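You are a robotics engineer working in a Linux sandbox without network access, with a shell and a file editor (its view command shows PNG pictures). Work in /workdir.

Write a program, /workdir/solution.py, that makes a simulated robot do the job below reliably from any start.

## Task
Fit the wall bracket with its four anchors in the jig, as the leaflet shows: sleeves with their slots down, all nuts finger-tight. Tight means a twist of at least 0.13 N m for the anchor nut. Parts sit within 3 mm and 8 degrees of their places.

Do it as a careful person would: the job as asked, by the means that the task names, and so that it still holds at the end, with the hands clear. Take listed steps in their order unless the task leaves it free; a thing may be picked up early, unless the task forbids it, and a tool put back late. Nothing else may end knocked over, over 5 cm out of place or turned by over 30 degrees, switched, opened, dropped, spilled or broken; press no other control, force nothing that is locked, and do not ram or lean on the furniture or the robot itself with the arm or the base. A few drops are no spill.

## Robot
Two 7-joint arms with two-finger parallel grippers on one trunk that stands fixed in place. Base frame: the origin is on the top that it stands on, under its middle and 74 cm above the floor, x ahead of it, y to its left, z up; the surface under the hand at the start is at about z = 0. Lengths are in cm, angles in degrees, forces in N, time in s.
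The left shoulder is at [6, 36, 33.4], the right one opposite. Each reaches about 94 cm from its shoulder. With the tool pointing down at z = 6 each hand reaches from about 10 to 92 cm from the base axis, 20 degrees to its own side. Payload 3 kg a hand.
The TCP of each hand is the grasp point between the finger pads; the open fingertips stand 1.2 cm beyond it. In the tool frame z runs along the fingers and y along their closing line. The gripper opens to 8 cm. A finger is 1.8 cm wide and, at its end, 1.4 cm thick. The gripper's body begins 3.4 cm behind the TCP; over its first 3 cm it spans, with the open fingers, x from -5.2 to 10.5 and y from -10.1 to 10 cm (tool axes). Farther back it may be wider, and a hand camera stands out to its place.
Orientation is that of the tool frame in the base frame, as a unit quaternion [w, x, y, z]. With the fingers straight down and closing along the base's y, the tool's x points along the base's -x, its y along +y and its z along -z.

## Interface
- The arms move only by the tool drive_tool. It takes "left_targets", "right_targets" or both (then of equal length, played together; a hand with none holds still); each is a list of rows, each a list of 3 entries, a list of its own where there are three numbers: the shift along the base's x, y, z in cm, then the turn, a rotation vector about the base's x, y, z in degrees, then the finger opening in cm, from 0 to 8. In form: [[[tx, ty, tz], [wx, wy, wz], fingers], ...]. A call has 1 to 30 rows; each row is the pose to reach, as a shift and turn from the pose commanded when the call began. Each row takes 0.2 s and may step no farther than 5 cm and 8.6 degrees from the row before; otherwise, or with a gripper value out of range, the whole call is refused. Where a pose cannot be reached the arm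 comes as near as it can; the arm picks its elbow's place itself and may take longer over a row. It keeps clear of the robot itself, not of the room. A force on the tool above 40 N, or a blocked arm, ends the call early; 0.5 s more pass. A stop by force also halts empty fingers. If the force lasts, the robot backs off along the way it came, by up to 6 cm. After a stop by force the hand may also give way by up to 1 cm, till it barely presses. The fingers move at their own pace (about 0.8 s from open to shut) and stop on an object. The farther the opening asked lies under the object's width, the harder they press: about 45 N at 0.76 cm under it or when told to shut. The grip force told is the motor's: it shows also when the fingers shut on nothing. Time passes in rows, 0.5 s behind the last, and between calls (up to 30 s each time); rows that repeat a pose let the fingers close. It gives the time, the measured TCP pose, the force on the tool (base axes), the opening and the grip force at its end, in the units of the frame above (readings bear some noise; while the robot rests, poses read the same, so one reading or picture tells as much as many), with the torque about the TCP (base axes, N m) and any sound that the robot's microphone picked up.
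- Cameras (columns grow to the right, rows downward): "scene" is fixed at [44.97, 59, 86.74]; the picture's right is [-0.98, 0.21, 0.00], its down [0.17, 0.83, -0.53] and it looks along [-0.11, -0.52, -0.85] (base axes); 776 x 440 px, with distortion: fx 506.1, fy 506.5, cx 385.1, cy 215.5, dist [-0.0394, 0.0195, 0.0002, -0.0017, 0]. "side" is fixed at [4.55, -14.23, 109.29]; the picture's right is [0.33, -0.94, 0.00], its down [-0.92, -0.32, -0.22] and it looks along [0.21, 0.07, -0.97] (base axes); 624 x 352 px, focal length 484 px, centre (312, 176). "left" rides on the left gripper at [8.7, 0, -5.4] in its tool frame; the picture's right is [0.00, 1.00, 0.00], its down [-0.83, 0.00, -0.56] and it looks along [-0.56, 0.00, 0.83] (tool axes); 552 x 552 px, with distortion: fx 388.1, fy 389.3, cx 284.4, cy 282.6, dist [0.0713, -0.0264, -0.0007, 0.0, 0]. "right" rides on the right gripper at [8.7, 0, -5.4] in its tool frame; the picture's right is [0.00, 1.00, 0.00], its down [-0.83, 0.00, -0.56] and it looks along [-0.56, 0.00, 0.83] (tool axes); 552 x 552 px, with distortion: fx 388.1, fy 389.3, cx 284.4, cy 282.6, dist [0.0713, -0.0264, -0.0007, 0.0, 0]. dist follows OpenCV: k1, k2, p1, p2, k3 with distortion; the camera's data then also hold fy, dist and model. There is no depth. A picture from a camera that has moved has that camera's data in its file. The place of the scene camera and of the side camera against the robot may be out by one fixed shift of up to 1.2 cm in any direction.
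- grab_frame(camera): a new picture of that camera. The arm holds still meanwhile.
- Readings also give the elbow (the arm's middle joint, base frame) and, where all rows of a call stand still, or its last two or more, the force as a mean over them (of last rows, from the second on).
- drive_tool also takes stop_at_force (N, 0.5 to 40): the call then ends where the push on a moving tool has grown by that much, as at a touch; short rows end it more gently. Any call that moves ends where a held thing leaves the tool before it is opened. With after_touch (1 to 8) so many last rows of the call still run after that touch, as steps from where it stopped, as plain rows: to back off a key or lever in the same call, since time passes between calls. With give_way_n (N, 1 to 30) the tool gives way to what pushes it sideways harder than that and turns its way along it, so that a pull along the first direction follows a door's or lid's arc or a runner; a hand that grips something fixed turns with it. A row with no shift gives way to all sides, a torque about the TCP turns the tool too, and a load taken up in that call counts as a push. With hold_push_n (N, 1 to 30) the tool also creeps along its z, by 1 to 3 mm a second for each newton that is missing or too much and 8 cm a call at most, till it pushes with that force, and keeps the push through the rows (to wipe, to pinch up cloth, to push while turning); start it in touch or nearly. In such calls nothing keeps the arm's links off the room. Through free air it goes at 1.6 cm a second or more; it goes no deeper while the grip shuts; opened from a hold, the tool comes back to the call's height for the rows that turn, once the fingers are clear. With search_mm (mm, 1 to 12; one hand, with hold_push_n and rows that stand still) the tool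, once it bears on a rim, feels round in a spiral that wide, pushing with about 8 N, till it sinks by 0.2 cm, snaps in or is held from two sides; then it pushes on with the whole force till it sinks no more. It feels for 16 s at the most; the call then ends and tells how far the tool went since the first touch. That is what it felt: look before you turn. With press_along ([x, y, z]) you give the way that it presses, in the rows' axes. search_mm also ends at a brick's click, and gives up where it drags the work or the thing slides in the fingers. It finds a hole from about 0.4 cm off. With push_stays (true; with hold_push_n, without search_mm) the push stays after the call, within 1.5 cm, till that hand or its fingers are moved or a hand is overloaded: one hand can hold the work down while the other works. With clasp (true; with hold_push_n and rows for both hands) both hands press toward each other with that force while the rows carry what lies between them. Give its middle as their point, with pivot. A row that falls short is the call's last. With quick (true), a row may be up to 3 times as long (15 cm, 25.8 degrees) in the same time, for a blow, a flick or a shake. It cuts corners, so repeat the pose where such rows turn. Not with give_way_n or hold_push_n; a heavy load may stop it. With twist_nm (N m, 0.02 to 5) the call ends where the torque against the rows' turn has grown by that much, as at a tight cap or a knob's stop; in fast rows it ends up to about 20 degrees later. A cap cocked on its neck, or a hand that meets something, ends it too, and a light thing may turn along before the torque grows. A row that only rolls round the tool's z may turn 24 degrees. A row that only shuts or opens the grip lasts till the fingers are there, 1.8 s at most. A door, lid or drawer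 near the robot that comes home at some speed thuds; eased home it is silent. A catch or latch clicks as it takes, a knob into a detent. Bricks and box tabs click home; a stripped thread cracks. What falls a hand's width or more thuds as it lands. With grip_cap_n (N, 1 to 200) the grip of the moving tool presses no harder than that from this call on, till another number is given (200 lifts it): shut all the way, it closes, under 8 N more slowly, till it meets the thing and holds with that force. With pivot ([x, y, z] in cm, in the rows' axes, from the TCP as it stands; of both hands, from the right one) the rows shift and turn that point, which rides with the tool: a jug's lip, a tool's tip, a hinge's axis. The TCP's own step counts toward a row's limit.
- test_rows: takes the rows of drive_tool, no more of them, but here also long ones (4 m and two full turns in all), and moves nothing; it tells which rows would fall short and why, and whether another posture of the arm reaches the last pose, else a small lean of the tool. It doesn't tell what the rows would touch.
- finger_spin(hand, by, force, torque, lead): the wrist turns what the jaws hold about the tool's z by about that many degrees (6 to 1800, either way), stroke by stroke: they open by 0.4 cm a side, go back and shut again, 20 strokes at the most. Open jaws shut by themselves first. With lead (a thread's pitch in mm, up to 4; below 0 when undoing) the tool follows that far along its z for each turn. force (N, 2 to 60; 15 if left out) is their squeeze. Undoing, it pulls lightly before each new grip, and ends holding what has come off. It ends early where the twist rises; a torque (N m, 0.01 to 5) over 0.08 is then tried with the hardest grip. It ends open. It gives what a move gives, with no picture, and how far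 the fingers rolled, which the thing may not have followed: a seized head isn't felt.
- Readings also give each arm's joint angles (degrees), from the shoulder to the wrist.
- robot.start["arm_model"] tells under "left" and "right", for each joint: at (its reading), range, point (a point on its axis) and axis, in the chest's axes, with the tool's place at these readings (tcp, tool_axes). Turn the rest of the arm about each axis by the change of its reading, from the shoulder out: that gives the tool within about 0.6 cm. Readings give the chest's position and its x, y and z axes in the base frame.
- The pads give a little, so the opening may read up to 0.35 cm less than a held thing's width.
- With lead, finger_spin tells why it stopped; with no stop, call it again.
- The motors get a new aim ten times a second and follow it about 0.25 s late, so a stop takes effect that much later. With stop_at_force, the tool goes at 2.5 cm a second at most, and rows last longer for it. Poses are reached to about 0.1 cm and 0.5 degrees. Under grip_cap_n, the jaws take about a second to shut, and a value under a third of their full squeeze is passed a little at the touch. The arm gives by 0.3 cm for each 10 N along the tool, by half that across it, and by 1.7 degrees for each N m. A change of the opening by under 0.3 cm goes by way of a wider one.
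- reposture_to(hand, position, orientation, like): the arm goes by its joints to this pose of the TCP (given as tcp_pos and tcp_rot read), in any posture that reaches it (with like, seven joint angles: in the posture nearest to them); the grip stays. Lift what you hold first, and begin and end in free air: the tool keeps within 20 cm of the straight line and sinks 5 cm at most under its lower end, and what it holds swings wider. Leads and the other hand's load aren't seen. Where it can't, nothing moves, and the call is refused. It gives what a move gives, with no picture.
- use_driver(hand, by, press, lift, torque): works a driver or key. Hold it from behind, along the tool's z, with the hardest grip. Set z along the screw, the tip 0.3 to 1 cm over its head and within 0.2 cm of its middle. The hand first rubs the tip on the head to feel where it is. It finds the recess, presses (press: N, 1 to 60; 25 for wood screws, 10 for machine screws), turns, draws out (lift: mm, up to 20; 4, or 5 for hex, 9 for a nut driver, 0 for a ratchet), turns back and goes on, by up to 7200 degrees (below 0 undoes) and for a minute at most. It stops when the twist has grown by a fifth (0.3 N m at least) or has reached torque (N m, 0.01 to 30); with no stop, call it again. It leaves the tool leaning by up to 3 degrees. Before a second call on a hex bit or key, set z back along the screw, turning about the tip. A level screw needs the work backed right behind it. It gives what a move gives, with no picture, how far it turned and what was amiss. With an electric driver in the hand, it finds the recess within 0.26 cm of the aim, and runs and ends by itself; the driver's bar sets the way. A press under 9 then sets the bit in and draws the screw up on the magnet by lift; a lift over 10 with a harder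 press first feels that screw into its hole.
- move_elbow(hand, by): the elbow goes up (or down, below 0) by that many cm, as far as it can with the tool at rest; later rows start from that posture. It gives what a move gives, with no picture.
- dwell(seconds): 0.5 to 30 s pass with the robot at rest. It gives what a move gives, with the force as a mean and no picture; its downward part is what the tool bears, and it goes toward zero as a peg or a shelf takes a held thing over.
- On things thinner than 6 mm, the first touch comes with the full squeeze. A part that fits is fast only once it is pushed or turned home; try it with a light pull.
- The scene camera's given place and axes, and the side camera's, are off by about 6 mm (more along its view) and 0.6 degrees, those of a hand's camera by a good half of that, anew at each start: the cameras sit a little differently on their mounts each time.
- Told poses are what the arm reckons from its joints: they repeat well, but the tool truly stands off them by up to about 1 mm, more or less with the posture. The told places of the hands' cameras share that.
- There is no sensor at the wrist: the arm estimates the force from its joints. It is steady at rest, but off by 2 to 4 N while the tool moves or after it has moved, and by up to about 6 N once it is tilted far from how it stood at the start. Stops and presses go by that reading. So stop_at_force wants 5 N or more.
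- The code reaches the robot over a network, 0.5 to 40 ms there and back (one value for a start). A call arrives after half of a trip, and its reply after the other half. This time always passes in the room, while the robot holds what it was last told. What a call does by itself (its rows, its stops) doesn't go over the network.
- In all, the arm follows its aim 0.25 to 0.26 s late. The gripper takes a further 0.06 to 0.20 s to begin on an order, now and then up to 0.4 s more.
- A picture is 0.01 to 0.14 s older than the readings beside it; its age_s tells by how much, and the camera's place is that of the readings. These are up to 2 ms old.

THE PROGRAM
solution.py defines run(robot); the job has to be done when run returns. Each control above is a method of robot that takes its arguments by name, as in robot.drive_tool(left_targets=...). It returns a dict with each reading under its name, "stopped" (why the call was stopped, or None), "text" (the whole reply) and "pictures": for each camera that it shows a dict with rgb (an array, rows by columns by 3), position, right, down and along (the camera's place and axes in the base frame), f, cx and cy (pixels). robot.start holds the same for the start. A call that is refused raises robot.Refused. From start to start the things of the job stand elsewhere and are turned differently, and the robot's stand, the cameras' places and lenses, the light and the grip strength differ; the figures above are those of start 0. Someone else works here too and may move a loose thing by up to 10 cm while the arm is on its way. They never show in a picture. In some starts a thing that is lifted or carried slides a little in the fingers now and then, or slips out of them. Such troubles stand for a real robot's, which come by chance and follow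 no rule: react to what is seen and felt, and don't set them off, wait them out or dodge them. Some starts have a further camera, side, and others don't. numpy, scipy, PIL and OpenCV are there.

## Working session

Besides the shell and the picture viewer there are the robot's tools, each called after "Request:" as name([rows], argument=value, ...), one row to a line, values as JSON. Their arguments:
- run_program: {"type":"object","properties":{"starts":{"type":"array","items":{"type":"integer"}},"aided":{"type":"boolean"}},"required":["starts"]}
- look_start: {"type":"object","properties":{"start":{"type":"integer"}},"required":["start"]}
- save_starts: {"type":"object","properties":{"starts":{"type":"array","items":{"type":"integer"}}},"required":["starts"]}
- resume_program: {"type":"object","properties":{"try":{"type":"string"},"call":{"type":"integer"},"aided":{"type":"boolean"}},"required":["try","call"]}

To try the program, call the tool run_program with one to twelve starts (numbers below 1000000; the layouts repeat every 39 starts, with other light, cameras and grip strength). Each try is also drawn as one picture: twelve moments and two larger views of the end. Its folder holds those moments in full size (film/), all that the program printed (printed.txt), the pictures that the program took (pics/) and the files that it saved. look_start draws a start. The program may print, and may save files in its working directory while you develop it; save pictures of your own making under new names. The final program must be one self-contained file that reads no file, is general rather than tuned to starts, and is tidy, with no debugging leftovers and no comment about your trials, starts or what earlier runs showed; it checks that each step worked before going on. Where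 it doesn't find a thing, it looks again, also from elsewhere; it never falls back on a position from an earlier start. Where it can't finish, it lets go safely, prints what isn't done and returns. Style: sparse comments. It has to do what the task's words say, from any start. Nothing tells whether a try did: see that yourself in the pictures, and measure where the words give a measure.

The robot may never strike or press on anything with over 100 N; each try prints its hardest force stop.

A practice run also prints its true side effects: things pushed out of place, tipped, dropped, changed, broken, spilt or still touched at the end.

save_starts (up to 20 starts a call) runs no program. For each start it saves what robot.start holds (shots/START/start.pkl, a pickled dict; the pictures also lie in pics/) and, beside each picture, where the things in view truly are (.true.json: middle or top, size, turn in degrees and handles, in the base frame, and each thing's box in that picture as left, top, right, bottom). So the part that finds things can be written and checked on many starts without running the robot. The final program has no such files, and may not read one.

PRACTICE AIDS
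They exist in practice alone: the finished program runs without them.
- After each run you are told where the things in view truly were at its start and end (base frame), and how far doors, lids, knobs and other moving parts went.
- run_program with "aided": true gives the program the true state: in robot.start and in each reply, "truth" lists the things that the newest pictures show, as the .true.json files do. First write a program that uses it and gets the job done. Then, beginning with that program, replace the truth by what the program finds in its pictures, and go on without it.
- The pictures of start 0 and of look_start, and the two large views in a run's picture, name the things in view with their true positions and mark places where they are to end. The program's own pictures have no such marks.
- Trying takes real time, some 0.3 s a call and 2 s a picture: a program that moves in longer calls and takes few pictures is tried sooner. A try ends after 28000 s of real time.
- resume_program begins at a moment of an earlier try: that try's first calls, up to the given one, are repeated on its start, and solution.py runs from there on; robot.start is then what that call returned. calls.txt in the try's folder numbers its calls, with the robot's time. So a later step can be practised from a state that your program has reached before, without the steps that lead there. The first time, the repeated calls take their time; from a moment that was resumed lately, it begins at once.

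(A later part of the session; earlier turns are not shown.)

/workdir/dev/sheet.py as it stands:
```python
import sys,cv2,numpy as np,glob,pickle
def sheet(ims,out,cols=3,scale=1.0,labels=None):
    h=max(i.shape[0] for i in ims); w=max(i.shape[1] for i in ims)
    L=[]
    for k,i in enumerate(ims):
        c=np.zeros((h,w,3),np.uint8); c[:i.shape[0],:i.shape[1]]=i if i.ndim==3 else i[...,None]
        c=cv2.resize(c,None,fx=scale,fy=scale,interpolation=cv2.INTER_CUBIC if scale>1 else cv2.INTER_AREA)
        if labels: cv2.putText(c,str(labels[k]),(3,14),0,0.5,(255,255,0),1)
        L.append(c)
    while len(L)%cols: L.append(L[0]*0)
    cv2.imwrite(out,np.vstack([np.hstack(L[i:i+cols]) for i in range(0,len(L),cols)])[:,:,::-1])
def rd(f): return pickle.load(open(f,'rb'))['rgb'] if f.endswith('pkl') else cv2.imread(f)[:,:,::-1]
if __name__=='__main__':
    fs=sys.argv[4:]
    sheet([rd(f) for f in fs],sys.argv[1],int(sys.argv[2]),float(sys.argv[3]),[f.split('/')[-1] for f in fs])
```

```bash
cd /workdir/dev; cat p3.py
```

```text
def brightness(image):
    return image.mean(-1)


def tints(image):
    """Yellowness and redness, free of the brightness."""
    r, g, b = np.moveaxis(image, -1, 0)
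    total = r + g + b + 40
    return (r + g - 2 * b) / total, 2 * (r - g) / total


def mean_over(raster, kernel):
    return cv2.filter2D(raster, -1, (kernel / kernel.sum()).astype(np.float32), borderType=cv2.BORDER_REPLICATE)


def band(grid, inner, outer, toward=None):
    """A ring kernel, or a quarter of it."""
    n = int(outer * grid.scale + 1.5)
    offsets = np.moveaxis(np.mgrid[-n:n + 1, -n:n + 1], 0, -1)
    r = norm(offsets)
    kernel = np.clip(r - inner * grid.scale + (0.5 if inner else 1), 0, 1) * np.clip(outer * grid.scale - r + 0.5, 0, 1)
    return kernel if toward is None else kernel * (np.abs(wrap(heading(offsets) - toward)) <= 45)


def oblong(grid, half, yaw, reach, middle=(0, 0)):
    n = int(reach * grid.scale + 1.5)
    local = np.moveaxis(np.mgrid[-n:n + 1, -n:n + 1], 0, -1) @ rz(yaw)[:2, :2] - np.multiply(middle, grid.scale)
    return np.clip(np.multiply(half, grid.scale) - np.abs(local) + 0.5, 0, 1).prod(-1)


def peaks(grid, raster, least, apart, most=12):
    top = (raster == maximum_filter(raster, int(2 * apart * grid.scale) | 1)) & (raster > least)
    cells = []
    for cell in sorted(np.argwhere(top), key=lambda c: -raster[tuple(c)]):
        if len(cells) < most and all(norm(cell - other) > apart * grid.scale for other in cells):
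            cells.append(cell)
    return [(grid.place(c), tuple(c)) for c in cells]


def mosaic(views, grid, z):
    """The median picture of the level z."""
    stack = np.array([np.where(valid[..., None] > 0, image, 999).astype(np.int16)
                      for image, valid in (v.flatten(grid, z) for v in views)])
    stack.sort(0)
    count = (stack[..., 0] < 999).sum(0)
    middle = [np.take_along_axis(stack, k[None, ..., None], 0)[0] for k in (np.maximum(count - 1, 0) // 2, count // 2 % len(views))]
    return np.where(count[..., None] > 0, (middle[0] + middle[1]) / 2, 0).astype(np.float32)


def find_jig(view):
    """The jig by its four dark rings: x, y, z, yaw and a score."""
    grid = Grid([8, -45], [60, 50], 4)
    image, valid = view.flatten(grid, SOCKET_TOP - 0.3)
    light = np.log(brightness(image) + 10)
    outside = np.min([mean_over(light, band(grid, 2.2, 2.7, a)) for a in range(0, 360, 90)], 0)
    rings = np.clip(outside - mean_over(light, band(grid, 1.2, 1.7)), 0, 0.7) * cv2.erode(valid, np.ones((13, 13)))
    places = grid.places()
    best = (None, 0)
    for yaw in range(-90, 90, 3):
        score = np.sort([grid.read(rings, places + (rz(yaw) @ c)[:2]) for c in CORNERS], 0)[:3].mean(0)
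        if score.max() > best[1]:
            best = np.r_[places.reshape(-1, 2)[score.argmax()], 0, yaw], score.max()
    return best


def brass(image):
    yellow, red = tints(image)
    return np.clip((yellow - np.maximum(red, 0) - 0.15) / 0.15, 0, 1)


def steel(image):
    return np.clip(image[..., 2] - image[..., 0], 12, 55) / 22


def radial(grid, raster, radius, soft):
    """How evenly a raster rises outward across a circle, from -1 to 1."""
    slope = np.gradient(cv2.GaussianBlur(raster, (0, 0), 0.6))
    size, kernel = np.hypot(*slope) + soft, band(grid, radius - 0.09, radius + 0.09)
    out = unit(np.moveaxis(np.indices(kernel.shape) - len(kernel) // 2, 0, -1))
    return sum(cv2.filter2D(s / size, -1, (kernel * out[..., k] / kernel.sum()).astype(np.float32)) for k, s in enumerate(slope))


def sweep(yaws, response):
    """The best response over the yaws at each cell, and its yaw."""
    responses = np.array([response(yaw) for yaw in yaws])
    return responses.max(0), np.array(yaws)[responses.argmax(0)]


def block(grid, raster, half, yaw, margin=1.0, middle=(0, 0), open_side=0.0):
    """How much an oblong stands out from its surroundings; open_side leaves out the margin beyond its +x side."""
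    reach = norm(np.add(half, margin) + np.abs(middle))
    inside = oblong(grid, half, yaw, reach, middle)
    outside = oblong(grid, np.add(half, [margin - open_side / 2, margin]), yaw, reach, np.subtract(middle, [open_side / 2, 0])) - inside
    return cv2.filter2D(raster, -1, (inside / inside.sum() - outside / outside.sum()).astype(np.float32))


def ridge(grid, raster, half, yaw):
    """How much a bar stands out from both of its sides."""
    strips = [mean_over(raster, oblong(grid, (half, 0.45), yaw, half + 1, (0, y))) for y in (0, -1.3, 1.3)]
    return strips[0] - np.maximum(strips[1], strips[2])


def on_its_side(yaw, rise=0.0):
    return rz(yaw) @ turn(EY, 90 - rise)


def within(p, place, half):
    """Whether points lie in the oblong that has its middle and yaw at place."""
    return (np.abs((np.asarray(p)[..., :2] - place[:2]) @ rz(place[3])[:2, :2]) < half).all(-1)


BOARDS = {'washers': (np.array([5.0, 10.5]), DECK), 'rack': (np.array([2.5, 10.5]), 3.2), 'pegs': (np.array([2.5, 10.5]), DECK)}
STATIONS = np.outer([-7.5, -2.5, 2.5, 7.5], EY)
LEAFLET_HALF, LEAFLET_SLOPE = np.array([10.5, 21.0]), 57.0
LEAST_SCORE = {'bolt': 0.36, 'sleeve': 0.42, 'bracket': 0.35, 'washer': 0.48, 'nut': 0.45}


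def board_edges(name):
    half, top = BOARDS[name]
    holes = [circle(1.17, top, 1, 12, p) for p in STATIONS if name == 'rack']
    edges = np.vstack([slab(half, top, np.zeros(3), 0, 24)] + holes)
    return lambda eye: edges


class Survey:
    """Finds the things on the table in a set of views."""

    def __init__(self, views, low, high, jig, bases):
        self.views, self.tracers = views, [Tracer(v) for v in views]
        self.grid, self.rough, self.levels = Grid(low, high, 6), Grid(low, high, 3), {}
        self.jig, self.boards, self.parts = jig, {}, []
        self.leaflet = self.find_leaflet()
        places = self.grid.places()
        self.table = np.all([norm(places - base[:2]) > radius for base, radius in bases], 0)
        if self.leaflet is not None:
            self.table &= ~within(places, self.leaflet, LEAFLET_HALF)
        self.find_boards()

    def find_parts(self, known=()):
        """The parts besides the known ones."""
        self.parts = list(known)
        for finder in (self.standing_bolts, self.bracket, self.standing_sleeves, self.lying_bolts, self.lying_sleeves, self.rings):
            for part in sorted(finder(), key=lambda part: -part.score):
                if part.score > LEAST_SCORE[part.kind] and not self.taken(part.middle):
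                    self.parts.append(part)
        return self.parts[len(known):]

    def level(self, z):
        if z not in self.levels:
            self.levels[z] = mosaic(self.views, self.grid, z)
        return self.levels[z]

    def taken(self, p, room=1.3):
        """Whether a part that was found before fills this place."""
        for part in self.parts:
            if part.kind == 'bracket':
                if p[2] < part.pos[2] + 0.5 and part.pos[2] < 5 and within(p, np.r_[part.pos, part.yaw], PLATE_HALF):
                    return True
            else:
                along = np.clip((p - part.pos) @ part.axis, -2 * (not part.lying), LENGTH[part.kind] + 2 * (not part.lying))
                if norm(p - part.pos - along * part.axis) < room:
                    return True
        return False

    def floors(self, p):
        """The levels on which a thing may rest at this place."""
        out = {0.0}
        if within(p, self.jig, JIG_HALF + 0.5):
            out = {DECK} | (out if not within(p, self.jig, JIG_HALF - 0.5) else set())
        for name, place in self.boards.items():
            half, top = BOARDS[name]
            if within(p, place, half + 0.5):
                out = {top} | (out if not within(p, place, half - 0.5) else set()) | ({RAIL} if name == 'washers' else set())
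        return sorted(out)

    def watching(self, p, most=4):
        """The nearest views that show a point."""
        return sorted((t for t in self.tracers if t.shows(p)), key=lambda t: norm(t.view.pos - p))[:most]

    def best(self, guesses, reach=0.4, **freedom):
        """The guess that the views bear out best, fitted."""
        tracers = self.watching(guesses[0].middle)
        if not tracers:
            return guesses[0]
        return refine(tracers, seek(tracers, guesses, reach)[0], **freedom)

    def find_leaflet(self):
        image = self.level(0.7)[::2, ::2]
        white = np.clip((brightness(image) - 110) / 30, 0, 1) * np.clip(2 - np.abs(tints(image)[1] + 0.03) / 0.06, 0, 1)
        white *= np.clip(2 - np.abs(tints(image)[0]) / 0.08, 0, 1)
        score, yaws = sweep(range(-40, 41, 2), lambda yaw: block(self.rough, white, (0.8, 21), yaw, 1.0, (0.8, 0), 1.0))
        for p, cell in peaks(self.rough, score * (self.rough.places()[..., 0] > 30), 0.4, 5, 1):
            return np.r_[at_height(p, 0) + rz(yaws[cell]) @ EX * LEAFLET_HALF[0], yaws[cell]]

    def find_boards(self):
        wood = np.clip((tints(self.level(2.1)[::2, ::2])[0] - 0.12) / 0.08, 0, 1) * self.table[::2, ::2]
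        for names in (['washers'], ['rack', 'pegs'], ['rack', 'pegs']):
            names = [name for name in names if name not in self.boards]
            half = BOARDS[names[0]][0]
            score, yaws = sweep(range(-90, 90, 3), lambda yaw: block(self.rough, wood, half, yaw))
            for p, cell in peaks(self.rough, score, 0.55, 5, 1):
                fits, tracers = {}, self.watching(at_height(p, 1), 6)
                for name in names if tracers else ():
                    x = fit(tracers, board_edges(name), upright, [*p, 0, yaws[cell]], [1, 1, 0.05, 3], (7, 5, 3, 2))
                    fits[support(tracers, board_edges(name), upright, x)[0]] = name, x
                    wood *= ~within(self.rough.places(), x, half + 0.3)
                if fits:
                    self.boards.update([fits[max(fits)]])

    def standing_bolts(self):
        columns = np.min([mean_over(brass(self.level(z)), band(self.grid, 0, 0.45)) for z in (6.0, 7.2, 10.0)], 0)
        columns -= 0.5 * mean_over(brass(self.level(10.0)), band(self.grid, 0.8, 1.2))
        holes = [self.jig[:3] + CORNERS @ rz(self.jig[3]).T]
        holes += [x[:3] + STATIONS @ rz(x[3]).T for name, x in self.boards.items() if name == 'rack']
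        for p, _ in peaks(self.grid, columns * self.table, 0.3, 1.5, 10):
            floors = [DECK] if norm(np.vstack(holes)[:, :2] - p).min() < 1 else [f for f in self.floors(p) if f == 0]
            if floors and not self.taken(at_height(p, 6)):
                yield self.best([Part('bolt', at_height(p, floor)) for floor in floors])

    def standing_sleeves(self):
        for floor in (0.0, DECK):
            image = self.level(floor + LENGTH['sleeve'])
            ring = radial(self.grid, np.log(brightness(image) + 20), 0.6, 0.03)
            ring -= mean_over(np.clip(tints(image)[0] * 5, 0, 1), band(self.grid, 0.6, 0.8))
            for p, _ in peaks(self.grid, ring * self.table, 0.3, 1.5, 16):
                if floor in self.floors(p) and not self.taken(at_height(p, 4)):
                    yield self.best([Part('sleeve', at_height(p, floor))], 0.25)

    def bars(self, kind, mask):
        """Places and yaws of what may be a lying bolt or sleeve."""
        for z in (0.7, 2.1):
            raster = cv2.blur(mask(self.level(z)), (3, 3))[::2, ::2]
            score, yaws = sweep(range(0, 180, 8), lambda yaw: ridge(self.rough, raster, LENGTH[kind] / 2, yaw))
            for p, cell in peaks(self.rough, score * self.table[::2, ::2], 0.35, 2, 6):
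                for floor in self.floors(p):
                    if abs(floor + 0.8 - z) < 0.9 and not self.taken(at_height(p, floor + 0.8)):
                        yield at_height(p, floor + 0.8), yaws[cell]

    def lying_bolts(self):
        for p, yaw in self.bars('bolt', brass):
            guesses = [Part.centred('bolt', p, on_its_side(yaw + a + b, -2.4)) for a in (0, 180) for b in (-4, 0, 4)]
            yield self.best(guesses, 0.7, rise=0.3, lean=4)

    def lying_sleeves(self):
        for p, yaw in self.bars('sleeve', steel):
            part = self.best([Part.centred('sleeve', p, on_its_side(yaw + a)) for a in (-5, 0, 5)], 0.6, rise=0.1, lean=2)
            yield part if slot_side(self.watching(p), part) > 0 else flipped(part)

    def rings(self):
        """Nuts and washers."""
        blobs = []
        for z in (0.7, 2.1):
            gold = brass(self.level(z))
            blobs.append(mean_over(gold, band(self.grid, 0, 1.15)) - mean_over(gold, band(self.grid, 1.5, 2.0)))
        for p, _ in peaks(self.grid, np.max(blobs, 0) * self.table, 0.15, 1.5, 24):
            floors = [floor for floor in self.floors(p) if not self.taken(at_height(p, floor + 0.5), 1.7)]
            guesses = [Part('washer', at_height(p, floor)) for floor in floors]
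            guesses += [Part('nut', at_height(p, floor), rz(a)) for floor in floors for a in range(0, 60, 15)]
            if not guesses:
                continue
            part = self.best(guesses, 0.5)
            others = [self.best([part], 0.1, rise=0.3, lean=15)]
            if part.score < 0.65:
                poses = itertools.product(floors, range(0, 180, 20))
                others.append(self.best([Part.centred('nut', at_height(p, z + 0.95), on_its_side(a)) for z, a in poses], 0.5))
            yield max([part] + others, key=lambda other: other.score + 0.03 * (other is part) + 0.04 * other.lying)

    def bracket(self):
        image = self.level(0.7)[::2, ::2]
        dark = np.clip((85 - brightness(image)) / 30, 0, 1) * np.clip((tints(image)[1] + 0.14) / 0.08, 0, 1)
        dark *= (brightness(image) > 0) * self.table[::2, ::2]
        score, yaws = sweep(range(0, 180, 5), lambda yaw: block(self.rough, dark, PLATE_HALF, yaw))
        for p, cell in peaks(self.rough, score, 0.3, 5, 1):
            guesses = [Part('bracket', at_height(p, floor), rz(yaws[cell] + a)) for floor in (0, DECK) for a in range(-4, 5, 2)]
            part = self.best(guesses, 0.7)
            loose = self.best([part], 0.3, rise=0.5, lean=8)
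            yield loose if loose.score > part.score + 0.05 else part
```

```bash
cd /workdir/dev; cat p4.py
```

```text
def box_points(half, heights, middle=(0, 0), spacing=0.5):
    x, y = (c + np.linspace(-h, h, int(2 * h / spacing) + 2) for c, h in zip(middle, half))
    return np.array(list(itertools.product(x, y, heights)))


def pipe_points(radius, heights, middle=(0, 0), n=12):
    return np.vstack([radius * around(n) + at_height(middle, z) for z in heights])


def placed(points, place):
    return points @ rz(place[3]).T + at_height(place, 0)


SOLIDS = {
    'bolt': np.vstack([pipe_points(1.08, (0, 0.8)), pipe_points(0.6, np.linspace(1.4, 9.4, 13), n=8)]),
    'sleeve': pipe_points(0.8, np.linspace(0, 6, 10)),
    'bracket': np.vstack([box_points(PLATE_HALF, [0, PLATE_TOP])]
                         + [box_points((np.sqrt(2.3 ** 2 - max(z - 2.3, 0) ** 2) + 0.01, 0.22), [z], (0, y))
                            for y in (-1.43, 1.43) for z in (1.2, 2.3, 3.0, 3.6, 4.1, 4.45, 4.59)]),
    'washer': pipe_points(1.3, (0, 0.25), n=16),
    'nut': pipe_points(1.05, (0, 0.5, 1))}
JIG_POINTS = np.vstack([box_points(JIG_HALF, [DECK])] + [box_points((1.2, 1.2), [0.4], (0, y)) for y in (-10.1, 10.1)]
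                       + [pipe_points(0.45, [0.7], (0, y)) for y in (-10.1, 10.1)]
                       + [pipe_points(r, [SOCKET_TOP], c, 20) for c in CORNERS for r in (1.3, SOCKET_RADIUS)])
MAST_POINTS = np.vstack([pipe_points(5.5, (1, 3, 5, 7), n=24), box_points((9.8, 2.7), (8, 11.3), (-1.5, 0), 1.0)]
                        + [pipe_points(2.3, [z], (2.9 - 0.23 * z, 0), 8) for z in range(12, 80, 2)])


def solid(part):
    return SOLIDS[part.kind] @ part.rot.T + part.pos


def board_points(name, place):
    half, top = BOARDS[name]
    extra = {'rack': [box_points(half, [top / 2], spacing=1.0)], 'pegs': [pipe_points(0.5, [2.8], p) for p in STATIONS],
             'washers': [box_points((0.55, 10), [RAIL], (2.5, 0))]}
    return placed(np.vstack([box_points(half, [top])] + extra[name]), place)


def leaflet_points(place):
    points = box_points(LEAFLET_HALF, [0], spacing=1.2)
    points[:, 2] = np.minimum((points[:, 0] + LEAFLET_HALF[0]) * np.tan(np.radians(LEAFLET_SLOPE)), 25.5)
    sides = points[np.abs(points[:, 1]) > LEAFLET_HALF[1] - 0.1]
    return placed(np.vstack([points] + [sides * [1, 1, k] for k in np.arange(0, 1, 0.1)]), place)


def hand_boxes(gap):
    """The hand's half on its +y side: low corner, high corner and the margin to keep. The fingers come first."""
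    g = gap / 2
    return [((-0.9, g, -0.6), (0.9, g + 1.4, 1.2), 0.12), ((-1.0, g + 0.1, -2.0), (1.0, g + 2.05, -0.6), 0.15),
            ((-1.05, g + 0.3, -3.4), (1.05, g + 2.7, -2.0), 0.2), ((-3.2, 0, -10.5), (3.2, 10.1, -3.4), 0.4),
            ((-5.2, 0, -8.3), (-3.0, 1.8, -4.5), 0.35), ((3.0, 0, -9.0), (7.0, 1.0, -4.6), 0.4),
            ((6.9, 0, -7.2), (10.5, 1.5, -3.6), 0.4), ((-4.8, 0, -21.0), (4.8, 4.8, -10.5), 0.8),
            ((-4.0, 0, -16.0), (4.0, 8.8, -11.0), 0.8)]


def hand_corners(gap, first=0):
    corners = np.array([c for low, high, _ in hand_boxes(gap)[first:] for c in itertools.product(*zip(low, high))])
    return np.vstack([corners, corners * [1, -1, 1]])


def lowest(R, gap, held=None):
    """How far the hand and its load reach below the TCP."""
    points = hand_corners(gap) if held is None else np.vstack([hand_corners(gap), solid(held)])
    return -(R[..., 2, :] @ points.T).min(-1)


def hand_room(cloud, p, R, gap, most=2.0):
    """The room between the hand and the cloud or the table at each pose, beyond the margins."""
    room = np.minimum((p[:, 2:] + R[:, 2] @ hand_corners(gap, 3).T).min(1) - 0.35, most)
    floor = (p[:, 2] - lowest(R, gap)).min() - most
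    cloud = cloud[(cloud[:, 2] > floor) & ((cloud > p.min(0) - 24) & (cloud < p.max(0) + 24)).all(1)].astype(np.float32)
    for k in np.nonzero(room > 0)[0]:
        local = (cloud - p[k].astype(np.float32)) @ R[k].astype(np.float32)
        local[:, 1] = np.abs(local[:, 1])
        local = local[(local[:, 2] < 1.2 + most) & (np.abs(local[:, :2]) < 10.5 + most).all(1)]
        for low, high, margin in hand_boxes(gap) if len(local) else ():
            outside = np.maximum(np.maximum(np.float32(low) - local, local - np.float32(high)), 0)
            room[k] = min(room[k], np.sqrt(np.einsum('ij,ij->i', outside, outside).min()) - margin)
            if room[k] < 0:
                break
    return room


# Points in the hand, and how far the robot keeps each from the axis of an arm's base.
GUARDS = np.array([[0, y, -2.44, 12.83] for y in (-6.1, -3, 0, 3, 6.1)] + [[0, y, -4.3, 14.17] for y in (-2, 2)]
                  + [[0, 0, z, 17.25] for z in (-12, -16)] + [[9.3, 0, -5.4, 9.76]])
TRUNK = np.array([0.6, 0, 5.1])


class Arm:
    """One arm: what it can reach, and how it is moved."""

    def __init__(self, robot, hand, readings):
        self.robot, self.hand, self.readings = robot, hand, readings
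        self.side = 1 if hand == 'left' else -1
        self.kin = Kinematics(readings['arm_model'][hand], np.array(readings['chest position']), np.array(readings['chest axes']))
        self.base = self.kin.base + [0.44, 0, 0]
        self.opening = min(8.0, self.read('finger_gap'))
        self.mount, self.other, self.jig, self.held, self.width = Mount(), None, None, None, 0.0
        self.parked = False

    def read(self, name):
        return self.readings[f'{self.hand}_{name}']

    def pose(self):
        return np.array(self.read('tcp_pos'), float), Rotation.from_quat(np.roll(self.read('tcp_rot'), -1)).as_matrix()

    def joints(self):
        return np.array(self.read('joint angles'), float)

    def seeds(self, p, R):
        bearing, q = heading(p - self.kin.base), np.tile([0.0, 0, 0, 130, 0, 55, 0], (len(p), 1))
        middle = (self.kin.low[6] + self.kin.high[6]) / 2
        q[:, 0] = bearing * self.kin.axes[0, 2]
        q[:, 6] = middle + wrap(self.roll_sense() * (heading(R[:, :, 1]) - 90 - bearing) - middle)
        return q

    def roll_sense(self):
        """How the last joint's reading follows the yaw of a hand that points down."""
        return -np.sign(self.kin.axes[6] @ self.kin.rot[:, 2])

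    def links(self, q):
        """Points along the arm from the shoulder to the hand."""
        tcp, rot, points, _ = self.kin.forward(q)
        chain = [points[:, 1], points[:, 3], points[:, 4], tcp - 21 * rot[:, :, 2], tcp - 7 * rot[:, :, 2]]
        return np.stack([a + (b - a) * k / n for a, b, n in zip(chain, chain[1:], (4, 7, 2, 3)) for k in range(1, n + 1)], 1)

    def body_room(self, p, R):
        """The room between the hand and the robot's bases and trunk."""
        points = p[:, None] + GUARDS[:, :3] @ R.transpose(0, 2, 1)
        waist = 0.176 * np.clip(points[..., 2] - 10.7, 0, 10) + np.clip(points[..., 2] - 38, 0, 99)
        rooms = [norm(points[..., :2] - arm.base[:2]) + waist for arm in (self, self.other)]
        rooms.append(norm(np.maximum(points - TRUNK, [-99, -99, 0])) + 4.4)
        return (np.min(rooms, 0) - GUARDS[:, 3]).min(1) - 0.3

    def link_room(self, q, cloud):
        """The room around the arm's links, with the other arm parked."""
        links, tall = self.links(q), cloud[cloud[:, 2] > 5]
        room = np.minimum(cKDTree(tall).query(links[:, :-3])[0].min(1), links[:, :-3, 2].min(1)) - 7.5
        return np.minimum(room, cKDTree(self.other.links(self.other.rest())[0]).query(links)[0].min(1) - 14)

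    def rest(self):
        """The posture in which the arm is out of the other's way."""
        bearing = 50 * self.side
        p, R = at_height(self.kin.base + 35 * rz(bearing) @ EX, 42)[None], tool(bearing)[None]
        return self.kin.solve(p, R, self.seeds(p, R))[0][0]

    def rate(self, p, R, gap, cloud, seed=None):
        """Postures for tool poses, and a cost that is infinite where they can't be taken."""
        q, cost = np.zeros((len(p), 7)), np.full(len(p), np.inf)
        body = self.body_room(p, R)
        k = np.nonzero((body > 0) & (norm(p - self.kin.base) < 100))[0]
        if len(k):
            q[k], solved = self.kin.solve(p[k], R[k], self.seeds(p[k], R[k]) if seed is None else seed, 24)
            k = k[solved & (np.abs(q[k, 2]) < 70) & (np.abs(q[k, 4]) < 115) & (q[k, 3] > 22)]
        if len(k):
            room = np.minimum(hand_room(cloud, p[k], R[k], gap), self.link_room(q[k], cloud))
            slack = np.minimum(q[k] - self.kin.low, self.kin.high - q[k]).min(1)
            strain = np.clip(1 - slack / 15, 0, 1) + np.clip(1 - body[k] / 1.5, 0, 1) + np.clip(1.3 - q[k, 3] / 60, 0, 1)
            cost[k] = np.where(room > 0, 2 * np.clip(1 - room / 1.2, 0, 1) ** 2 + strain, np.inf)
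        return q, cost

    def call(self, name, **arguments):
        reply = getattr(self.robot, name)(**arguments)
        self.readings.update({key: value for key, value in reply.items() if key.startswith(HANDS)})
        note('  call', self.hand, name, reply['clock'], self.pose()[0], self.read('finger_gap'), self.read('ft_force'), self.joints(), remarks(reply))
        if self.held is not None and self.read('finger_gap') < self.width - 0.45:
            kind, self.held = self.held.kind, None
            raise Trouble(f'a {kind} slipped out of the fingers')
        return reply

    def drive(self, rows, **options):
        rows = [[[float(v) for v in shift], [float(v) for v in turned], float(self.opening)] for shift, turned in rows]
        return self.call('drive_tool', **{self.hand + '_targets': rows}, **options)

    def rows(self, poses, step):
        """Rows from where the tool is, each with the number of the pose that it leads to."""
        here, turned = self.pose()
        p0, R0, out = here, turned, []
        for index, (p, R) in enumerate(poses):
            w = rotvec(R @ R0.T)
            n = max(1, int(np.ceil(max(norm(p - p0) / step, norm(w) / 8.0))))
            out += [((p0 + (p - p0) * k / n - here, rotvec(turn(w, k / n) @ R0 @ turned.T)), index + (k == n)) for k in range(1, n + 1)]
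            p0, R0 = p, R
        return out

    def follow(self, poses, step=4.5, rest=0, **options):
        """Drives through the poses; tells whether it got to the end without a stop."""
        self.parked = False
        for _ in range(8):
            rows = self.rows(poses, step)
            batch = [row for row, _ in rows[:21]]
            reply = self.drive(batch + batch[-1:] * rest * (len(rows) <= 21), **options)
            if reply['stopped'] and not options:
                raise Trouble('the arm met something')
            if reply['stopped']:
                return False
            if len(rows) <= 21:
                break
            poses = poses[rows[20][1]:]
        p, R = self.pose()
        if norm(p - poses[-1][0]) > 0.8 or norm(rotvec(R @ poses[-1][1].T)) > 4:
            raise Trouble('a pose was out of reach')
        return True

    def move(self, p, R=None, **how):
        return self.follow([(np.array(p, float), self.pose()[1] if R is None else R)], **how)

    def settle(self, p, R, point=np.zeros(3)):
        """Brings a point of the tool closely to where it is at the pose p, R."""
        self.move(p, R, rest=1)
        for _ in range(3):
            here, turned = self.pose()
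            miss = p + R @ point - here - turned @ point
            if norm(miss[:2]) < 0.035 and norm(rotvec(R @ turned.T)) < 0.6:
                break
            self.move(p, R, rest=1) if norm(rotvec(R @ turned.T)) > 0.6 else self.move(here + miss, rest=1)

    def descend(self, z, step=0.15, force=7.0):
        """Goes straight down to the height z unless it touches something first."""
        p, R = self.pose()
        return p[2] <= z or self.move(at_height(p, z), R, step=step, stop_at_force=force)

    def fingers(self, opening):
        self.opening = float(np.clip(opening, 0, 8))
        self.drive([(np.zeros(3), np.zeros(3))])
        return self.read('finger_gap')

    def let_go(self, opening):
        self.held = None
        self.fingers(opening)

    def can_follow(self, poses):
        p0, R0 = self.pose()
        rows = [[list(map(float, p - p0)), list(map(float, rotvec(R @ R0.T))), self.opening] for p, R in poses]
        text = self.robot.test_rows(**{self.hand + '_targets': rows})['text']
        note('  test', text)
        return 'fall short' not in text

    def reposture(self, q, p=None, R=None):
        """Goes by the joints; tells whether the robot found a way."""
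        if p is None:
            p, R = (value[0] for value in self.kin.forward(q)[:2])
        self.parked = False
        try:
            reply = self.call('reposture_to', hand=self.hand, position=list(map(float, p)), like=list(map(float, q)),
                              orientation=list(map(float, np.roll(Rotation.from_matrix(R).as_quat(), 1))))
        except self.robot.Refused:
            return False
        return not reply['stopped']

    def look(self):
        picture = self.robot.grab_frame(camera=self.hand)['pictures'][self.hand]
        return View(picture, self.pose()[0], self.read('finger_gap'), self.mount)
```

```bash
cd /workdir/dev; cat lib.py; echo ------; cat e7.py; echo ------; cat e8.py; echo -----; cat base0.py; echo ----; cat ts.py; ls; ls ../runs
```

```text
import pickle,glob,sys,time,json
sys.path.insert(0,'/workdir/dev')
from sheet import sheet
import os
for _f in ('p1','p2','p3','p4','p5'):
    if os.path.exists(f'/workdir/dev/{_f}.py'): exec(compile(open(f'/workdir/dev/{_f}.py').read(),_f+'.py','exec'))
np.set_printoptions(precision=2,suppress=True,linewidth=200)
def load(f): return pickle.load(open(f,'rb'))
def mkview(f,M):
    p=load(f); h='left' if '_left' in f else 'right'
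    v=View(p,p['tcp'][0],p['gap'],M[h]); v.truth=p.get('truth'); v.hand=h; v.file=f; return v
def survey_views(run,pat='*survey.pkl'):
    M={h:Mount() for h in HANDS}; V=[mkview(f,M) for f in sorted(glob.glob(f'{run}/snap_{pat}'))]
    for h in HANDS: balance([v for v in V if v.hand==h])
    return V,M
def u8(a): return np.clip(np.nan_to_num(a),0,255).astype(np.uint8)
def alltruth(V):
    out=[]
    for v in V:
        for t in v.truth or []:
            if not any(o['name']==t['name'] and norm(np.subtract(o['centre'],t['centre']))<.3 for o in out): out.append(t)
    return out
RUNS=[f'../runs/009_start{s}' for s in (81,82,88,92,97,98,110,111,114,115)]
def calibrated(run,pat='*survey.pkl'):
    V,M=survey_views(run,pat); jig,off=load('/workdir/dev/cal009.pkl')[run]
    for h in HANDS: M[h].offset=off[h]
    for v in V: v.update()
    return V,jig
def overlay(v,part,model=None,half=None,zoom=6):
    model=model or EDGES[part.kind]; e=model((v.pos-part.pos)@part.rot); px=v.project(e[:,:3]@part.rot.T+part.pos)
    c=((px.max(0)+px.min(0))/2); half=half or int((px.max(0)-px.min(0)).max()/2+8); zoom=400/(2*half)
    A=np.array([[zoom,0,200-zoom*c[0]],[0,zoom,200-zoom*c[1]]]); im=cv2.warpAffine(u8(v.image()*1.2),A,(400,400),flags=cv2.INTER_CUBIC)
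    for p in px@A[:,:2].T+A[:,2]: cv2.circle(im,(int(round(p[0]*4)),int(round(p[1]*4))),5,(255,0,255),-1,cv2.LINE_AA,2)
    return im
NAME={'anchor nut':'nut','anchor washer':'washer','slotted sleeve':'sleeve','anchor bolt':'bolt','wall bracket':'bracket'}
BASES=[(np.array([6.44,36]),8.0),(np.array([6.44,-36]),8.0),(np.array([.6,0]),6.0)]
------
def run(robot):
    b = Bot(robot); S = robot.start
    for h in HANDS: b.cmd[h][2] = 8.0
    K = {h: Kinematics(S['arm_model'][h], np.array(S['chest position']), np.array(S['chest axes'])) for h in HANDS}
    M = {h: Mount() for h in HANDS}
    rng = np.random.default_rng(int(abs(S['left_tcp_pos'][0] * 1000 + S['right_tcp_pos'][1] * 77777)))
    def ik(h, p, R):
        s = 1 if h == 'right' else -1
        az = heading(np.array(p) - K[h].base) * s
        seeds = [[az, 0, 0, 130, 0, 55, j7] for j7 in (-150, -45, 60)]
        q, ok = K[h].solve(np.tile(p, (3, 1)), np.tile(R, (3, 1, 1)), seeds, 30)
        i = np.argmin(np.where(ok, abs(q[:, 2]) + abs(q[:, 4]), 1e9)); return q[i]
    def repo(h, p, R):
        q = ik(h, p, R); x, y, z, w = Rotation.from_matrix(R).as_quat(); t0 = b.last['clock']
        try: r = b.call('reposture_to', hand=h, position=list(map(float, p)), orientation=[w, x, y, z], like=list(q))
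        except robot.Refused as e: print('refused', p, e); return False
        b.cmd[h][:2] = b.pose(h)
        print('repo', h, np.round(q), r[h + '_joint angles'], 'err', np.round(b.pose(h)[0] - p, 2), np.round(rotvec(b.pose(h)[1] @ R.T), 2), 'T %.1f dt %.1f' % (r['clock'] - t0, b.dt))
        return True
    def view(h, tag):
        p = b.snap(h, tag); return View(p, p['tcp'][0], p['gap'], M[h])
    def over(h, x, y, z, pitch):
        R = ori(0, pitch); return repo(h, np.array([x, y, z], float) - R @ CAMERA_AT, R)
    for h in HANDS: b.go(h, at_height(b.pose(h)[0], 38))
    park = {'left': ([31, 61, 42], ori(45)), 'right': ([31, -61, 42], ori(-45))}
    repo('right', *park['right'])
    over('left', 38, 4, 48, 34.3); jig, sc = find_jig(view('left', '_first')); print('jig', jig, sc)
    for h in HANDS:
        az = heading(jig[:3] - K[h].base); s = 1 if h == 'left' else -1
        for dy, pitch, z, back in ((-90, 0, 19, 0), (-20, 0, 19, 0), (50, 0, 19, 0), (110, 0, 19, 0), (170, 0, 19, 0), (0, 35, 18, 1), (90, 30, 24, 1), (0, -15, 16, -2)):
            yaw = az + s * dy; R = ori(yaw, pitch)
            if repo(h, at_height(jig, z) + back * 6 * (rz(yaw) @ EX), R): view(h, '_cal')
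        Y = [y for y in jig[1] + np.arange(-48, 49, 16) if y * s > -1 + (h == 'right') * 2 * 1e-9 + (h == 'right') * 2][::s]
        for x, pitch, ys in ((41, 27, Y), (24, 34.3, Y[::-1])):
            for y in ys:
                if over(h, x, y, 40, pitch): view(h, '_survey')
        repo(h, *park[h])
    br = [t for t in S['truth'] if 'bracket' in t['name']]
    if br and abs(br[0]['centre'][1] + 8.4) < .2 and jig[1] > 15:
        h = 'right'; repo(h, [45, -8, 36], ori(0))
        for tag, cam, yaw, pitch in (('a', [45, 22, 41], 90, 112), ('b', [30, 14, 30], 120, 130)):
            R = ori(yaw, pitch)
            if repo('left', np.array(cam, float) - R @ CAMERA_AT, R):
                for y in (0, 90, -90, -170):
                    repo(h, [45, -8, 36], ori(y)); p = b.snap('left', '_hand'); pickle.dump(b.pose(h), open(f'other_{b.n:03d}.pkl', 'wb'))
        repo('left', *park['left'])
        repo(h, [40, -30, 25], ori(0)); b.go(h, g=2.4)
        for pitch, roll in ((0, 0), (20, 0), (35, 0), (45, 0), (55, 0), (65, 0), (75, 0), (-15, 0), (-25, 0), (-35, 0), (-45, 0), (0, 20), (0, 35), (60, 15), (60, -15), (-35, 25), (-35, -25)):
            R = ori(0, pitch, roll); a = R @ np.array([[x, y, z] for x, y, z in itertools.product((-5.2, 10.5), (-3, 3), (-3.4,))] + [[x, y, -3.4] for x in (-3.2, 3.2) for y in (-10, 10)] + [[x, y, 1.2] for x in (-.9, .9) for y in (-2.6, 2.6)]).T
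            z = -a[2].min(); b.go(h, [40, -30, 16], R, quiet=True); b.go(h, [40, -30, z + 1.2], hold=2, quiet=True)
            r = b.go(h, [40, -30, z - 4], step=.25, stop_at_force=6, quiet=True)
            print('touch', pitch, roll, 'model %.2f' % z, b.pose(h)[0], r[h + '_ft_force'], r[h + '_wrist_torque'], r['stopped'] and r['stopped'][:40])
            b.go(h, [40, -30, 16], quiet=True)
        return
    hard = [(16.9, 35.1), (16, 41), (15, 43), (19, 36), (15, 26), (18, 33), (19.2, 37.9), (15.6, 45.9)]
    out = []; t0 = time.time(); h = 'left'; repo(h, [40, 36, 25], ori(0, 40))
    while time.time() - t0 < 100:
        p = np.r_[hard[rng.integers(len(hard))], rng.choice([5.3, 5.8, 7, 10])]
        yaw = heading(p - K[h].base) + rng.uniform(-45, 45); pitch = rng.uniform(40, 85); R = ori(yaw, pitch)
        p = p - rng.choice([0, .6]) * R[:, 2]
        q, ok = K[h].solve(p[None], R[None], [-yaw, 20, 0, 150, 0, 60, 0], 30, 0)
        if not ok.any(): continue
        p0, R0 = b.pose(h); m = p - 8 * R[:, 2]
        try: r = robot.test_rows(**{h + '_targets': [[list(a - p0), list(rotvec(R @ R0.T)), 3.0] for a in (m, p)]})
        except robot.Refused as e: print('refused', e); continue
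        out.append((h, p, yaw, pitch, r['text']))
    pickle.dump((out, 0), open('reach.pkl', 'wb'))
------
J = np.array([32.0, -2.0]); S = [J + [a * 3.2, b * 5.2] for a, b in ((-1, -1), (1, -1), (-1, 1), (1, 1))]
def tr(b, name, near=J, r=9):
    T = [t for t in b.last.get('truth', []) if any(n in t['name'] for n in name.split()) and np.hypot(*(np.array(t['centre'][:2]) - near[:2])) < r]
    for t in T: print('   TRUTH', t['name'], t['centre'], t['yaw'], t['tilt'], t['foot_top_z'])
    return T
def pick(b, h, p, yaw, pitch=0, g=4, up=20, shut=0, **kw):
    R = ori(yaw, pitch); p = np.array(p, float)
    b.go(h, [p[0], p[1], up], R, g, quiet=True)
    b.go(h, p + [0, 0, 3.5], hold=1, quiet=True)
    b.go(h, p, stop_at_force=10)
    b.go(h, g=shut, **kw)
    b.go(h, [p[0], p[1], up], hold=1)
def put(b, h, xy, z0, z1, yaw, pitch=0, g=3.2, up=20):
    R = ori(yaw, pitch)
    b.go(h, [*xy, up], R, quiet=True)
    b.go(h, [*xy, z0 + 0.5], hold=2)
    b.go(h, [*xy, z1], step=0.3, stop_at_force=7)
    b.go(h, g=g); b.go(h, [*xy, up], quiet=True)
def run(robot):
    b = Bot(robot); h = 'right'
    S0 = pickle.load(open('/workdir/shots/39/start.pkl', 'rb')) if 'arm_model' not in robot.start else robot.start
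    K = Kinematics(S0['arm_model'][h], np.array(S0['chest position']), np.array(S0['chest axes']))
    def repo(p, R, j7):
        az = heading(np.array(p) - K.base)
        q, ok = K.solve(np.array([p], float), R[None], [az, 0, 0, 130, 0, 55, j7], 30)
        x, y, z, w = Rotation.from_matrix(R).as_quat()
        r = b.call('reposture_to', hand=h, position=list(map(float, p)), orientation=[w, x, y, z], like=list(q[0]))
        b.cmd[h][:2] = np.array(p, float), R; print('repo', np.round(q[0]), r[h + '_joint angles'])
    def roll(angle, dz, g, step=24, **kw):
        n = int(np.ceil(abs(angle) / step))
        rows = [[[0, 0, dz * k / n], [0, 0, angle * k / n], g] for k in range(1, n + 1)]
        y0 = heading(b.pose(h)[1] @ -EX); t0 = b.last['clock']
        r = b.call('drive_tool', **{h + '_targets': rows}, **kw)
        p, R = b.pose(h); did = angle + wrap(heading(R @ -EX) - y0 - angle) if not r['stopped'] else -((y0 - heading(R @ -EX) + 20) % 360 - 20)
        print('roll %.0f did %.0f' % (angle, did), p, 'tilt', np.round(R[:2, 2] * 57.3, 1), 'F', r[h + '_ft_force'], 'T', r[h + '_wrist_torque'], 'gap', r[h + '_finger_gap'], r[h + '_joint angles'], 'dt %.1f' % (r['clock'] - t0))
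        b.cmd[h] = [p, R, g] if r['stopped'] else [b.cmd[h][0] + [0, 0, dz], rz(angle) @ b.cmd[h][1], g]
        return r, did
    def overview():
        b.go(h, at_height(b.pose(h)[0], 24), quiet=True); repo(np.r_[J, 22] - 6 * EX, ori(0, 20), 0); b.snap(h, '_all'); return tr(b, 'nut washer bracket bolt', J, 30)
    b.go(h, at_height(b.pose(h)[0], 22)); repo([30, -15, 22], ori(90), -45)
    for k, p in ((2, (28.7, -27.6)), (3, (28.8, -32.5))):
        pick(b, h, [*p, 2.55], 90, g=4, up=17); put(b, h, S[k], 11.2, 10.6, 90, up=17, g=3.2)
    T = overview()
    repo([20, -5, 30], ori(0, 34), 0); b.snap(h); T = tr(b, 'nut', J, 30)
    nuts = [((21.3, -20.5, 1.7), 46), ((19.9, -6.8, .5), 48), ((36.7, -18.2, .5), -33)] + [(t['centre'], t['yaw']) for t in T if t['centre'][1] > -4][:1]
    top = {}
    for k, (p, yw) in enumerate(nuts):
        print('== nut', k)
        yaw = (yw + 90) % 60; repo([p[0], p[1], 22], ori(yaw), -45)
        pick(b, h, [p[0], p[1], p[2] + .75], yaw, g=4, up=19)
        xy = S[k]; y0 = heading(np.r_[xy, 0] - K.base) + 140
        repo([*xy, 19], ori(y0), -140); b.go(h, [*xy, 12.4], hold=2); b.go(h, [*xy, 12.1], hold=2)
        b.go(h, [*xy, 11.4], step=.12, stop_at_force=5); b.go(h, b.cmd[h][0] - [0, 0, .1], hold=1)
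        span = [240, 240, 240, 180][k]; done = 0
        for i in range(14):
            r, did = roll(-span, -span / 360 * .175, 0, quick=True, twist_nm=[.1, .07, .05, .07][k]); done -= did
            if i in (0, 4) or r['stopped']: b.snap(h, '_spun'); tr(b, 'nut bracket', xy, 7)
            b.go(h, g=2.6, quiet=True)
            if r['stopped'] and done > 1500: break
            roll(round(-did / 60) * 60, 0, 2.6); b.go(h, g=0, quiet=True)
        top[k] = b.pose(h); print('turned', done)
        overview()
    for k in (0, 3, 1, 2):
        print('== tighten', k)
        p, R = top[k]; R = rz(120) @ R; repo(at_height(p, 18), R, -45); b.go(h, g=2.8, quiet=True); b.go(h, at_height(S[k], p[2]), hold=1); b.go(h, g=0)
        roll(-90, 0, 0, 3, twist_nm=.22); r = b.call('dwell', seconds=.6); print(r[h + '_wrist_torque']); b.snap(h, '_tight'); tr(b, 'nut bracket', S[k], 7)
        b.go(h, g=2.6); overview()
-----
import time, pickle
import numpy as np
from scipy.spatial.transform import Rotation as Rot

_log = open('log.txt', 'w')
def print(*a): _log.write(' '.join(map(str, a)) + '\n'); _log.flush()
DOWN = np.diag([-1.0, 1.0, -1.0])
def rz(d): return Rot.from_euler('z', d, degrees=True).as_matrix()
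def ry(d): return Rot.from_euler('y', d, degrees=True).as_matrix()
def rx(d): return Rot.from_euler('x', d, degrees=True).as_matrix()
def ori(yaw, pitch=0, roll=0): return rz(yaw) @ ry(pitch) @ rx(roll) @ DOWN
def qmat(q): return Rot.from_quat([q[1], q[2], q[3], q[0]]).as_matrix()

class Bot:
    def __init__(s, robot):
        s.r = robot; s.last = robot.start; s.n = 0
        s.cmd = {h: list(s.pose(h)) + [s.last[h + '_finger_gap']] for h in ('left', 'right')}
    def pose(s, h): return np.array(s.last[h + '_tcp_pos'], float), qmat(s.last[h + '_tcp_rot'])
    def call(s, name, **kw):
        t = time.time(); r = getattr(s.r, name)(**kw); s.dt = time.time() - t
        if 'left_tcp_pos' in r: s.last = r
        x = [l for l in r['text'].split('\n') if not l.startswith(('left_', 'right_', 'chest', 'clock', 'left joints', 'right joints'))]
        if x and x != ['taken']: print('   >>', name, x)
        return r
    def rows(s, h, p, R, g, step=4.0, turn=7.5, n=None):
        p0, R0, g0 = s.cmd[h]
        d = np.array(p, float) - p0; w = Rot.from_matrix(R @ R0.T).as_rotvec(degrees=True)
        n = n or max(1, int(np.ceil(max(np.linalg.norm(d) / step, np.linalg.norm(w) / turn))))
        return [[list(d * k / n), list(w * k / n), float(g)] for k in range(1, n + 1)]
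    def go(s, h, p=None, R=None, g=None, step=4.0, n=None, hold=0, quiet=False, **kw):
        p = s.cmd[h][0] if p is None else np.array(p, float); R = s.cmd[h][1] if R is None else R; g = s.cmd[h][2] if g is None else g
        rows = s.rows(h, p, R, g, step, n=n); rows += [rows[-1]] * hold
        if len(rows) > 30:
            p0, R0, _ = s.cmd[h]
            s.go(h, (p + p0) / 2, Rot.from_rotvec(Rot.from_matrix(R @ R0.T).as_rotvec() / 2).as_matrix() @ R0, g, step)
            return s.go(h, p, R, g, step, hold=hold, **kw)
        r = s.call('drive_tool', **{h + '_targets': rows}, **kw)
        pm, Rm = s.pose(h)
        e = pm - p; ea = Rot.from_matrix(Rm @ R.T).as_rotvec(degrees=True)
        if r['stopped'] or np.linalg.norm(e) > 0.2 or kw.get('hold_push_n'): s.cmd[h] = [pm, Rm, g]
        else: s.cmd[h] = [p, R, g]
        if not quiet: print(f"go {h} {np.round(p,2)} g{g} err {np.round(e,2)} {np.round(ea,2)} F {r[h+'_ft_force']} gap {r[h+'_finger_gap']} {r[h+'_grasp_force']} t {r['clock']} dt {s.dt:.1f}")
        return r
    def snap(s, cam, tag=''):
        r = s.call('grab_frame', camera=cam)
        pic = dict(r['pictures'][cam]); s.n += 1
        if cam in ('left', 'right'): pic['tcp'] = s.pose(cam)
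        pic['truth'] = r.get('truth'); pic['clock'] = s.last['clock']; pic['gap'] = s.last.get(cam + '_finger_gap')
        pickle.dump(pic, open(f'snap_{s.n:03d}_{cam}{tag}.pkl', 'wb'))
        print('snap', s.n, cam, tag, f'dt {s.dt:.1f}')
        return pic
    def look(s, h, target, dist, yaw=0, pitch=34.3, tag=''):
        R = ori(yaw, pitch)
        cam = np.array(target, float) - dist * (R @ np.array([-0.5636, 0, 0.826]))
        s.go(h, cam - R @ np.array([8.7, 0, -5.4]), R, hold=2)
        return s.snap(h, tag)
----
from lib import *
for run in RUNS[int(sys.argv[1])::2]:
    V,jig=calibrated(run); T=[t for t in alltruth(V) if t['name'] in NAME]; t0=time.time()
    S=Survey(V,[-4,jig[1]-61],[64,jig[1]+61],jig,BASES)
    P=S.find_parts(); good=[];bad=[]
    for p in P:
        m=[t for t in T if NAME[t['name']]==p.kind and norm(p.middle-t['centre'])<.45]
        if m: good.append('%s%.2f'%(p.kind[0],p.score)+(' (tilt %.0f/%d yaw %.0f/%d %.2f)'%(p.tilt,m[0]['tilt'],p.yaw,m[0]['yaw'],slot_side(S.watching(p.middle),p) if p.kind=='sleeve' else 0) if p.tilt>3 or m[0]['tilt'] else '[%.1f]'%slot_side(S.watching(p.middle),p) if p.kind=='sleeve' else '')); m[0]['hit']=1
        else: bad.append('%s%.2f%s T%.0f'%(p.kind,p.score,np.round(p.middle,1),p.tilt))
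    print(run[-3:],'%.1fs'%(time.time()-t0),' '.join(good),'\n  EXTRA',' '.join(bad),'  MISSED',[(t['name'],t['centre'],t['tilt']) for t in T if 'hit' not in t])
base0.py
cal009.pkl
e1.py
e2.py
e3.py
e4.py
e5.py
e6.py
e7.py
e8.py
lib.py
m1.py
mont.py
p1.py
p2.py
p3.py
p4.py
sheet.py
t.py
truth.py
ts.py
v0.py
003_start0
004_start15
004_start17
004_start3
005_start0
006_start117
006_start39
006_start78
007_start39
008_start42
008_start43
008_start49
008_start53
008_start58
008_start59
008_start63
008_start68
008_start69
008_start71
008_start75
008_start80
009_start110
009_start111
009_start114
009_start115
009_start81
009_start82
009_start88
009_start92
009_start97
009_start98
010_start39
```

```bash
cd /workdir; ls start0/pics; ls shots | tr '\n' ' '; cat dev/truth.py; cat dev/sheet.py; head -c 1500 start0/pics/000_scene.true.json 2>/dev/null; ls shots/39 shots/39/pics
```

```text
000_left.json
000_left.png
000_right.json
000_right.png
000_scene.json
000_scene.png
000_side.json
000_side.png
0 1 10 11 12 13 14 15 16 17 18 19 2 20 21 22 23 24 25 26 27 28 29 3 30 31 32 33 34 35 36 37 38 39 4 5 6 7 8 9 import json,glob,numpy as np
def truth(s):
    out=[]
    for f in glob.glob(f'/workdir/shots/{s}/pics/*.true.json'):
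        for t in json.load(open(f))['things']:
            if not any(o['name']==t['name'] and o['centre']==t['centre'] for o in out): out.append(t)
    return out
if __name__=='__main__':
  keys=set()
  for s in range(40):
    T=truth(s)
    print('==',s)
    for n in sorted(set(t['name'] for t in T)):
        L=[t for t in T if t['name']==n]
        for t in L: keys|=set(t)
        print('  ',n[-6:],len(L),' '.join(f"({t['centre'][0]:.0f},{t['centre'][1]:.0f},{t['centre'][2]:.1f}|{t['yaw']:.0f}"+(f" T{t['tilt']}" if t['tilt'] else '')+')' for t in (L if n not in('anchor bolt','anchor washer') else [L[0],L[-1]])))
  print(keys)
import sys,cv2,numpy as np,glob,pickle
def sheet(ims,out,cols=3,scale=1.0,labels=None):
    h=max(i.shape[0] for i in ims); w=max(i.shape[1] for i in ims)
    L=[]
    for k,i in enumerate(ims):
        c=np.zeros((h,w,3),np.uint8); c[:i.shape[0],:i.shape[1]]=i if i.ndim==3 else i[...,None]
        c=cv2.resize(c,None,fx=scale,fy=scale,interpolation=cv2.INTER_CUBIC if scale>1 else cv2.INTER_AREA)
        if labels: cv2.putText(c,str(labels[k]),(3,14),0,0.5,(255,255,0),1)
        L.append(c)
    while len(L)%cols: L.append(L[0]*0)
    cv2.imwrite(out,np.vstack([np.hstack(L[i:i+cols]) for i in range(0,len(L),cols)])[:,:,::-1])
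def rd(f): return pickle.load(open(f,'rb'))['rgb'] if f.endswith('pkl') else cv2.imread(f)[:,:,::-1]
if __name__=='__main__':
    fs=sys.argv[4:]
    sheet([rd(f) for f in fs],sys.argv[1],int(sys.argv[2]),float(sys.argv[3]),[f.split('/')[-1] for f in fs])
shots/39:
pics
start.pkl

shots/39/pics:
000_left.json
000_left.png
000_left.true.json
000_right.json
000_right.png
000_right.true.json
000_scene.json
000_scene.png
000_scene.true.json
000_side.json
000_side.png
000_side.true.json
```

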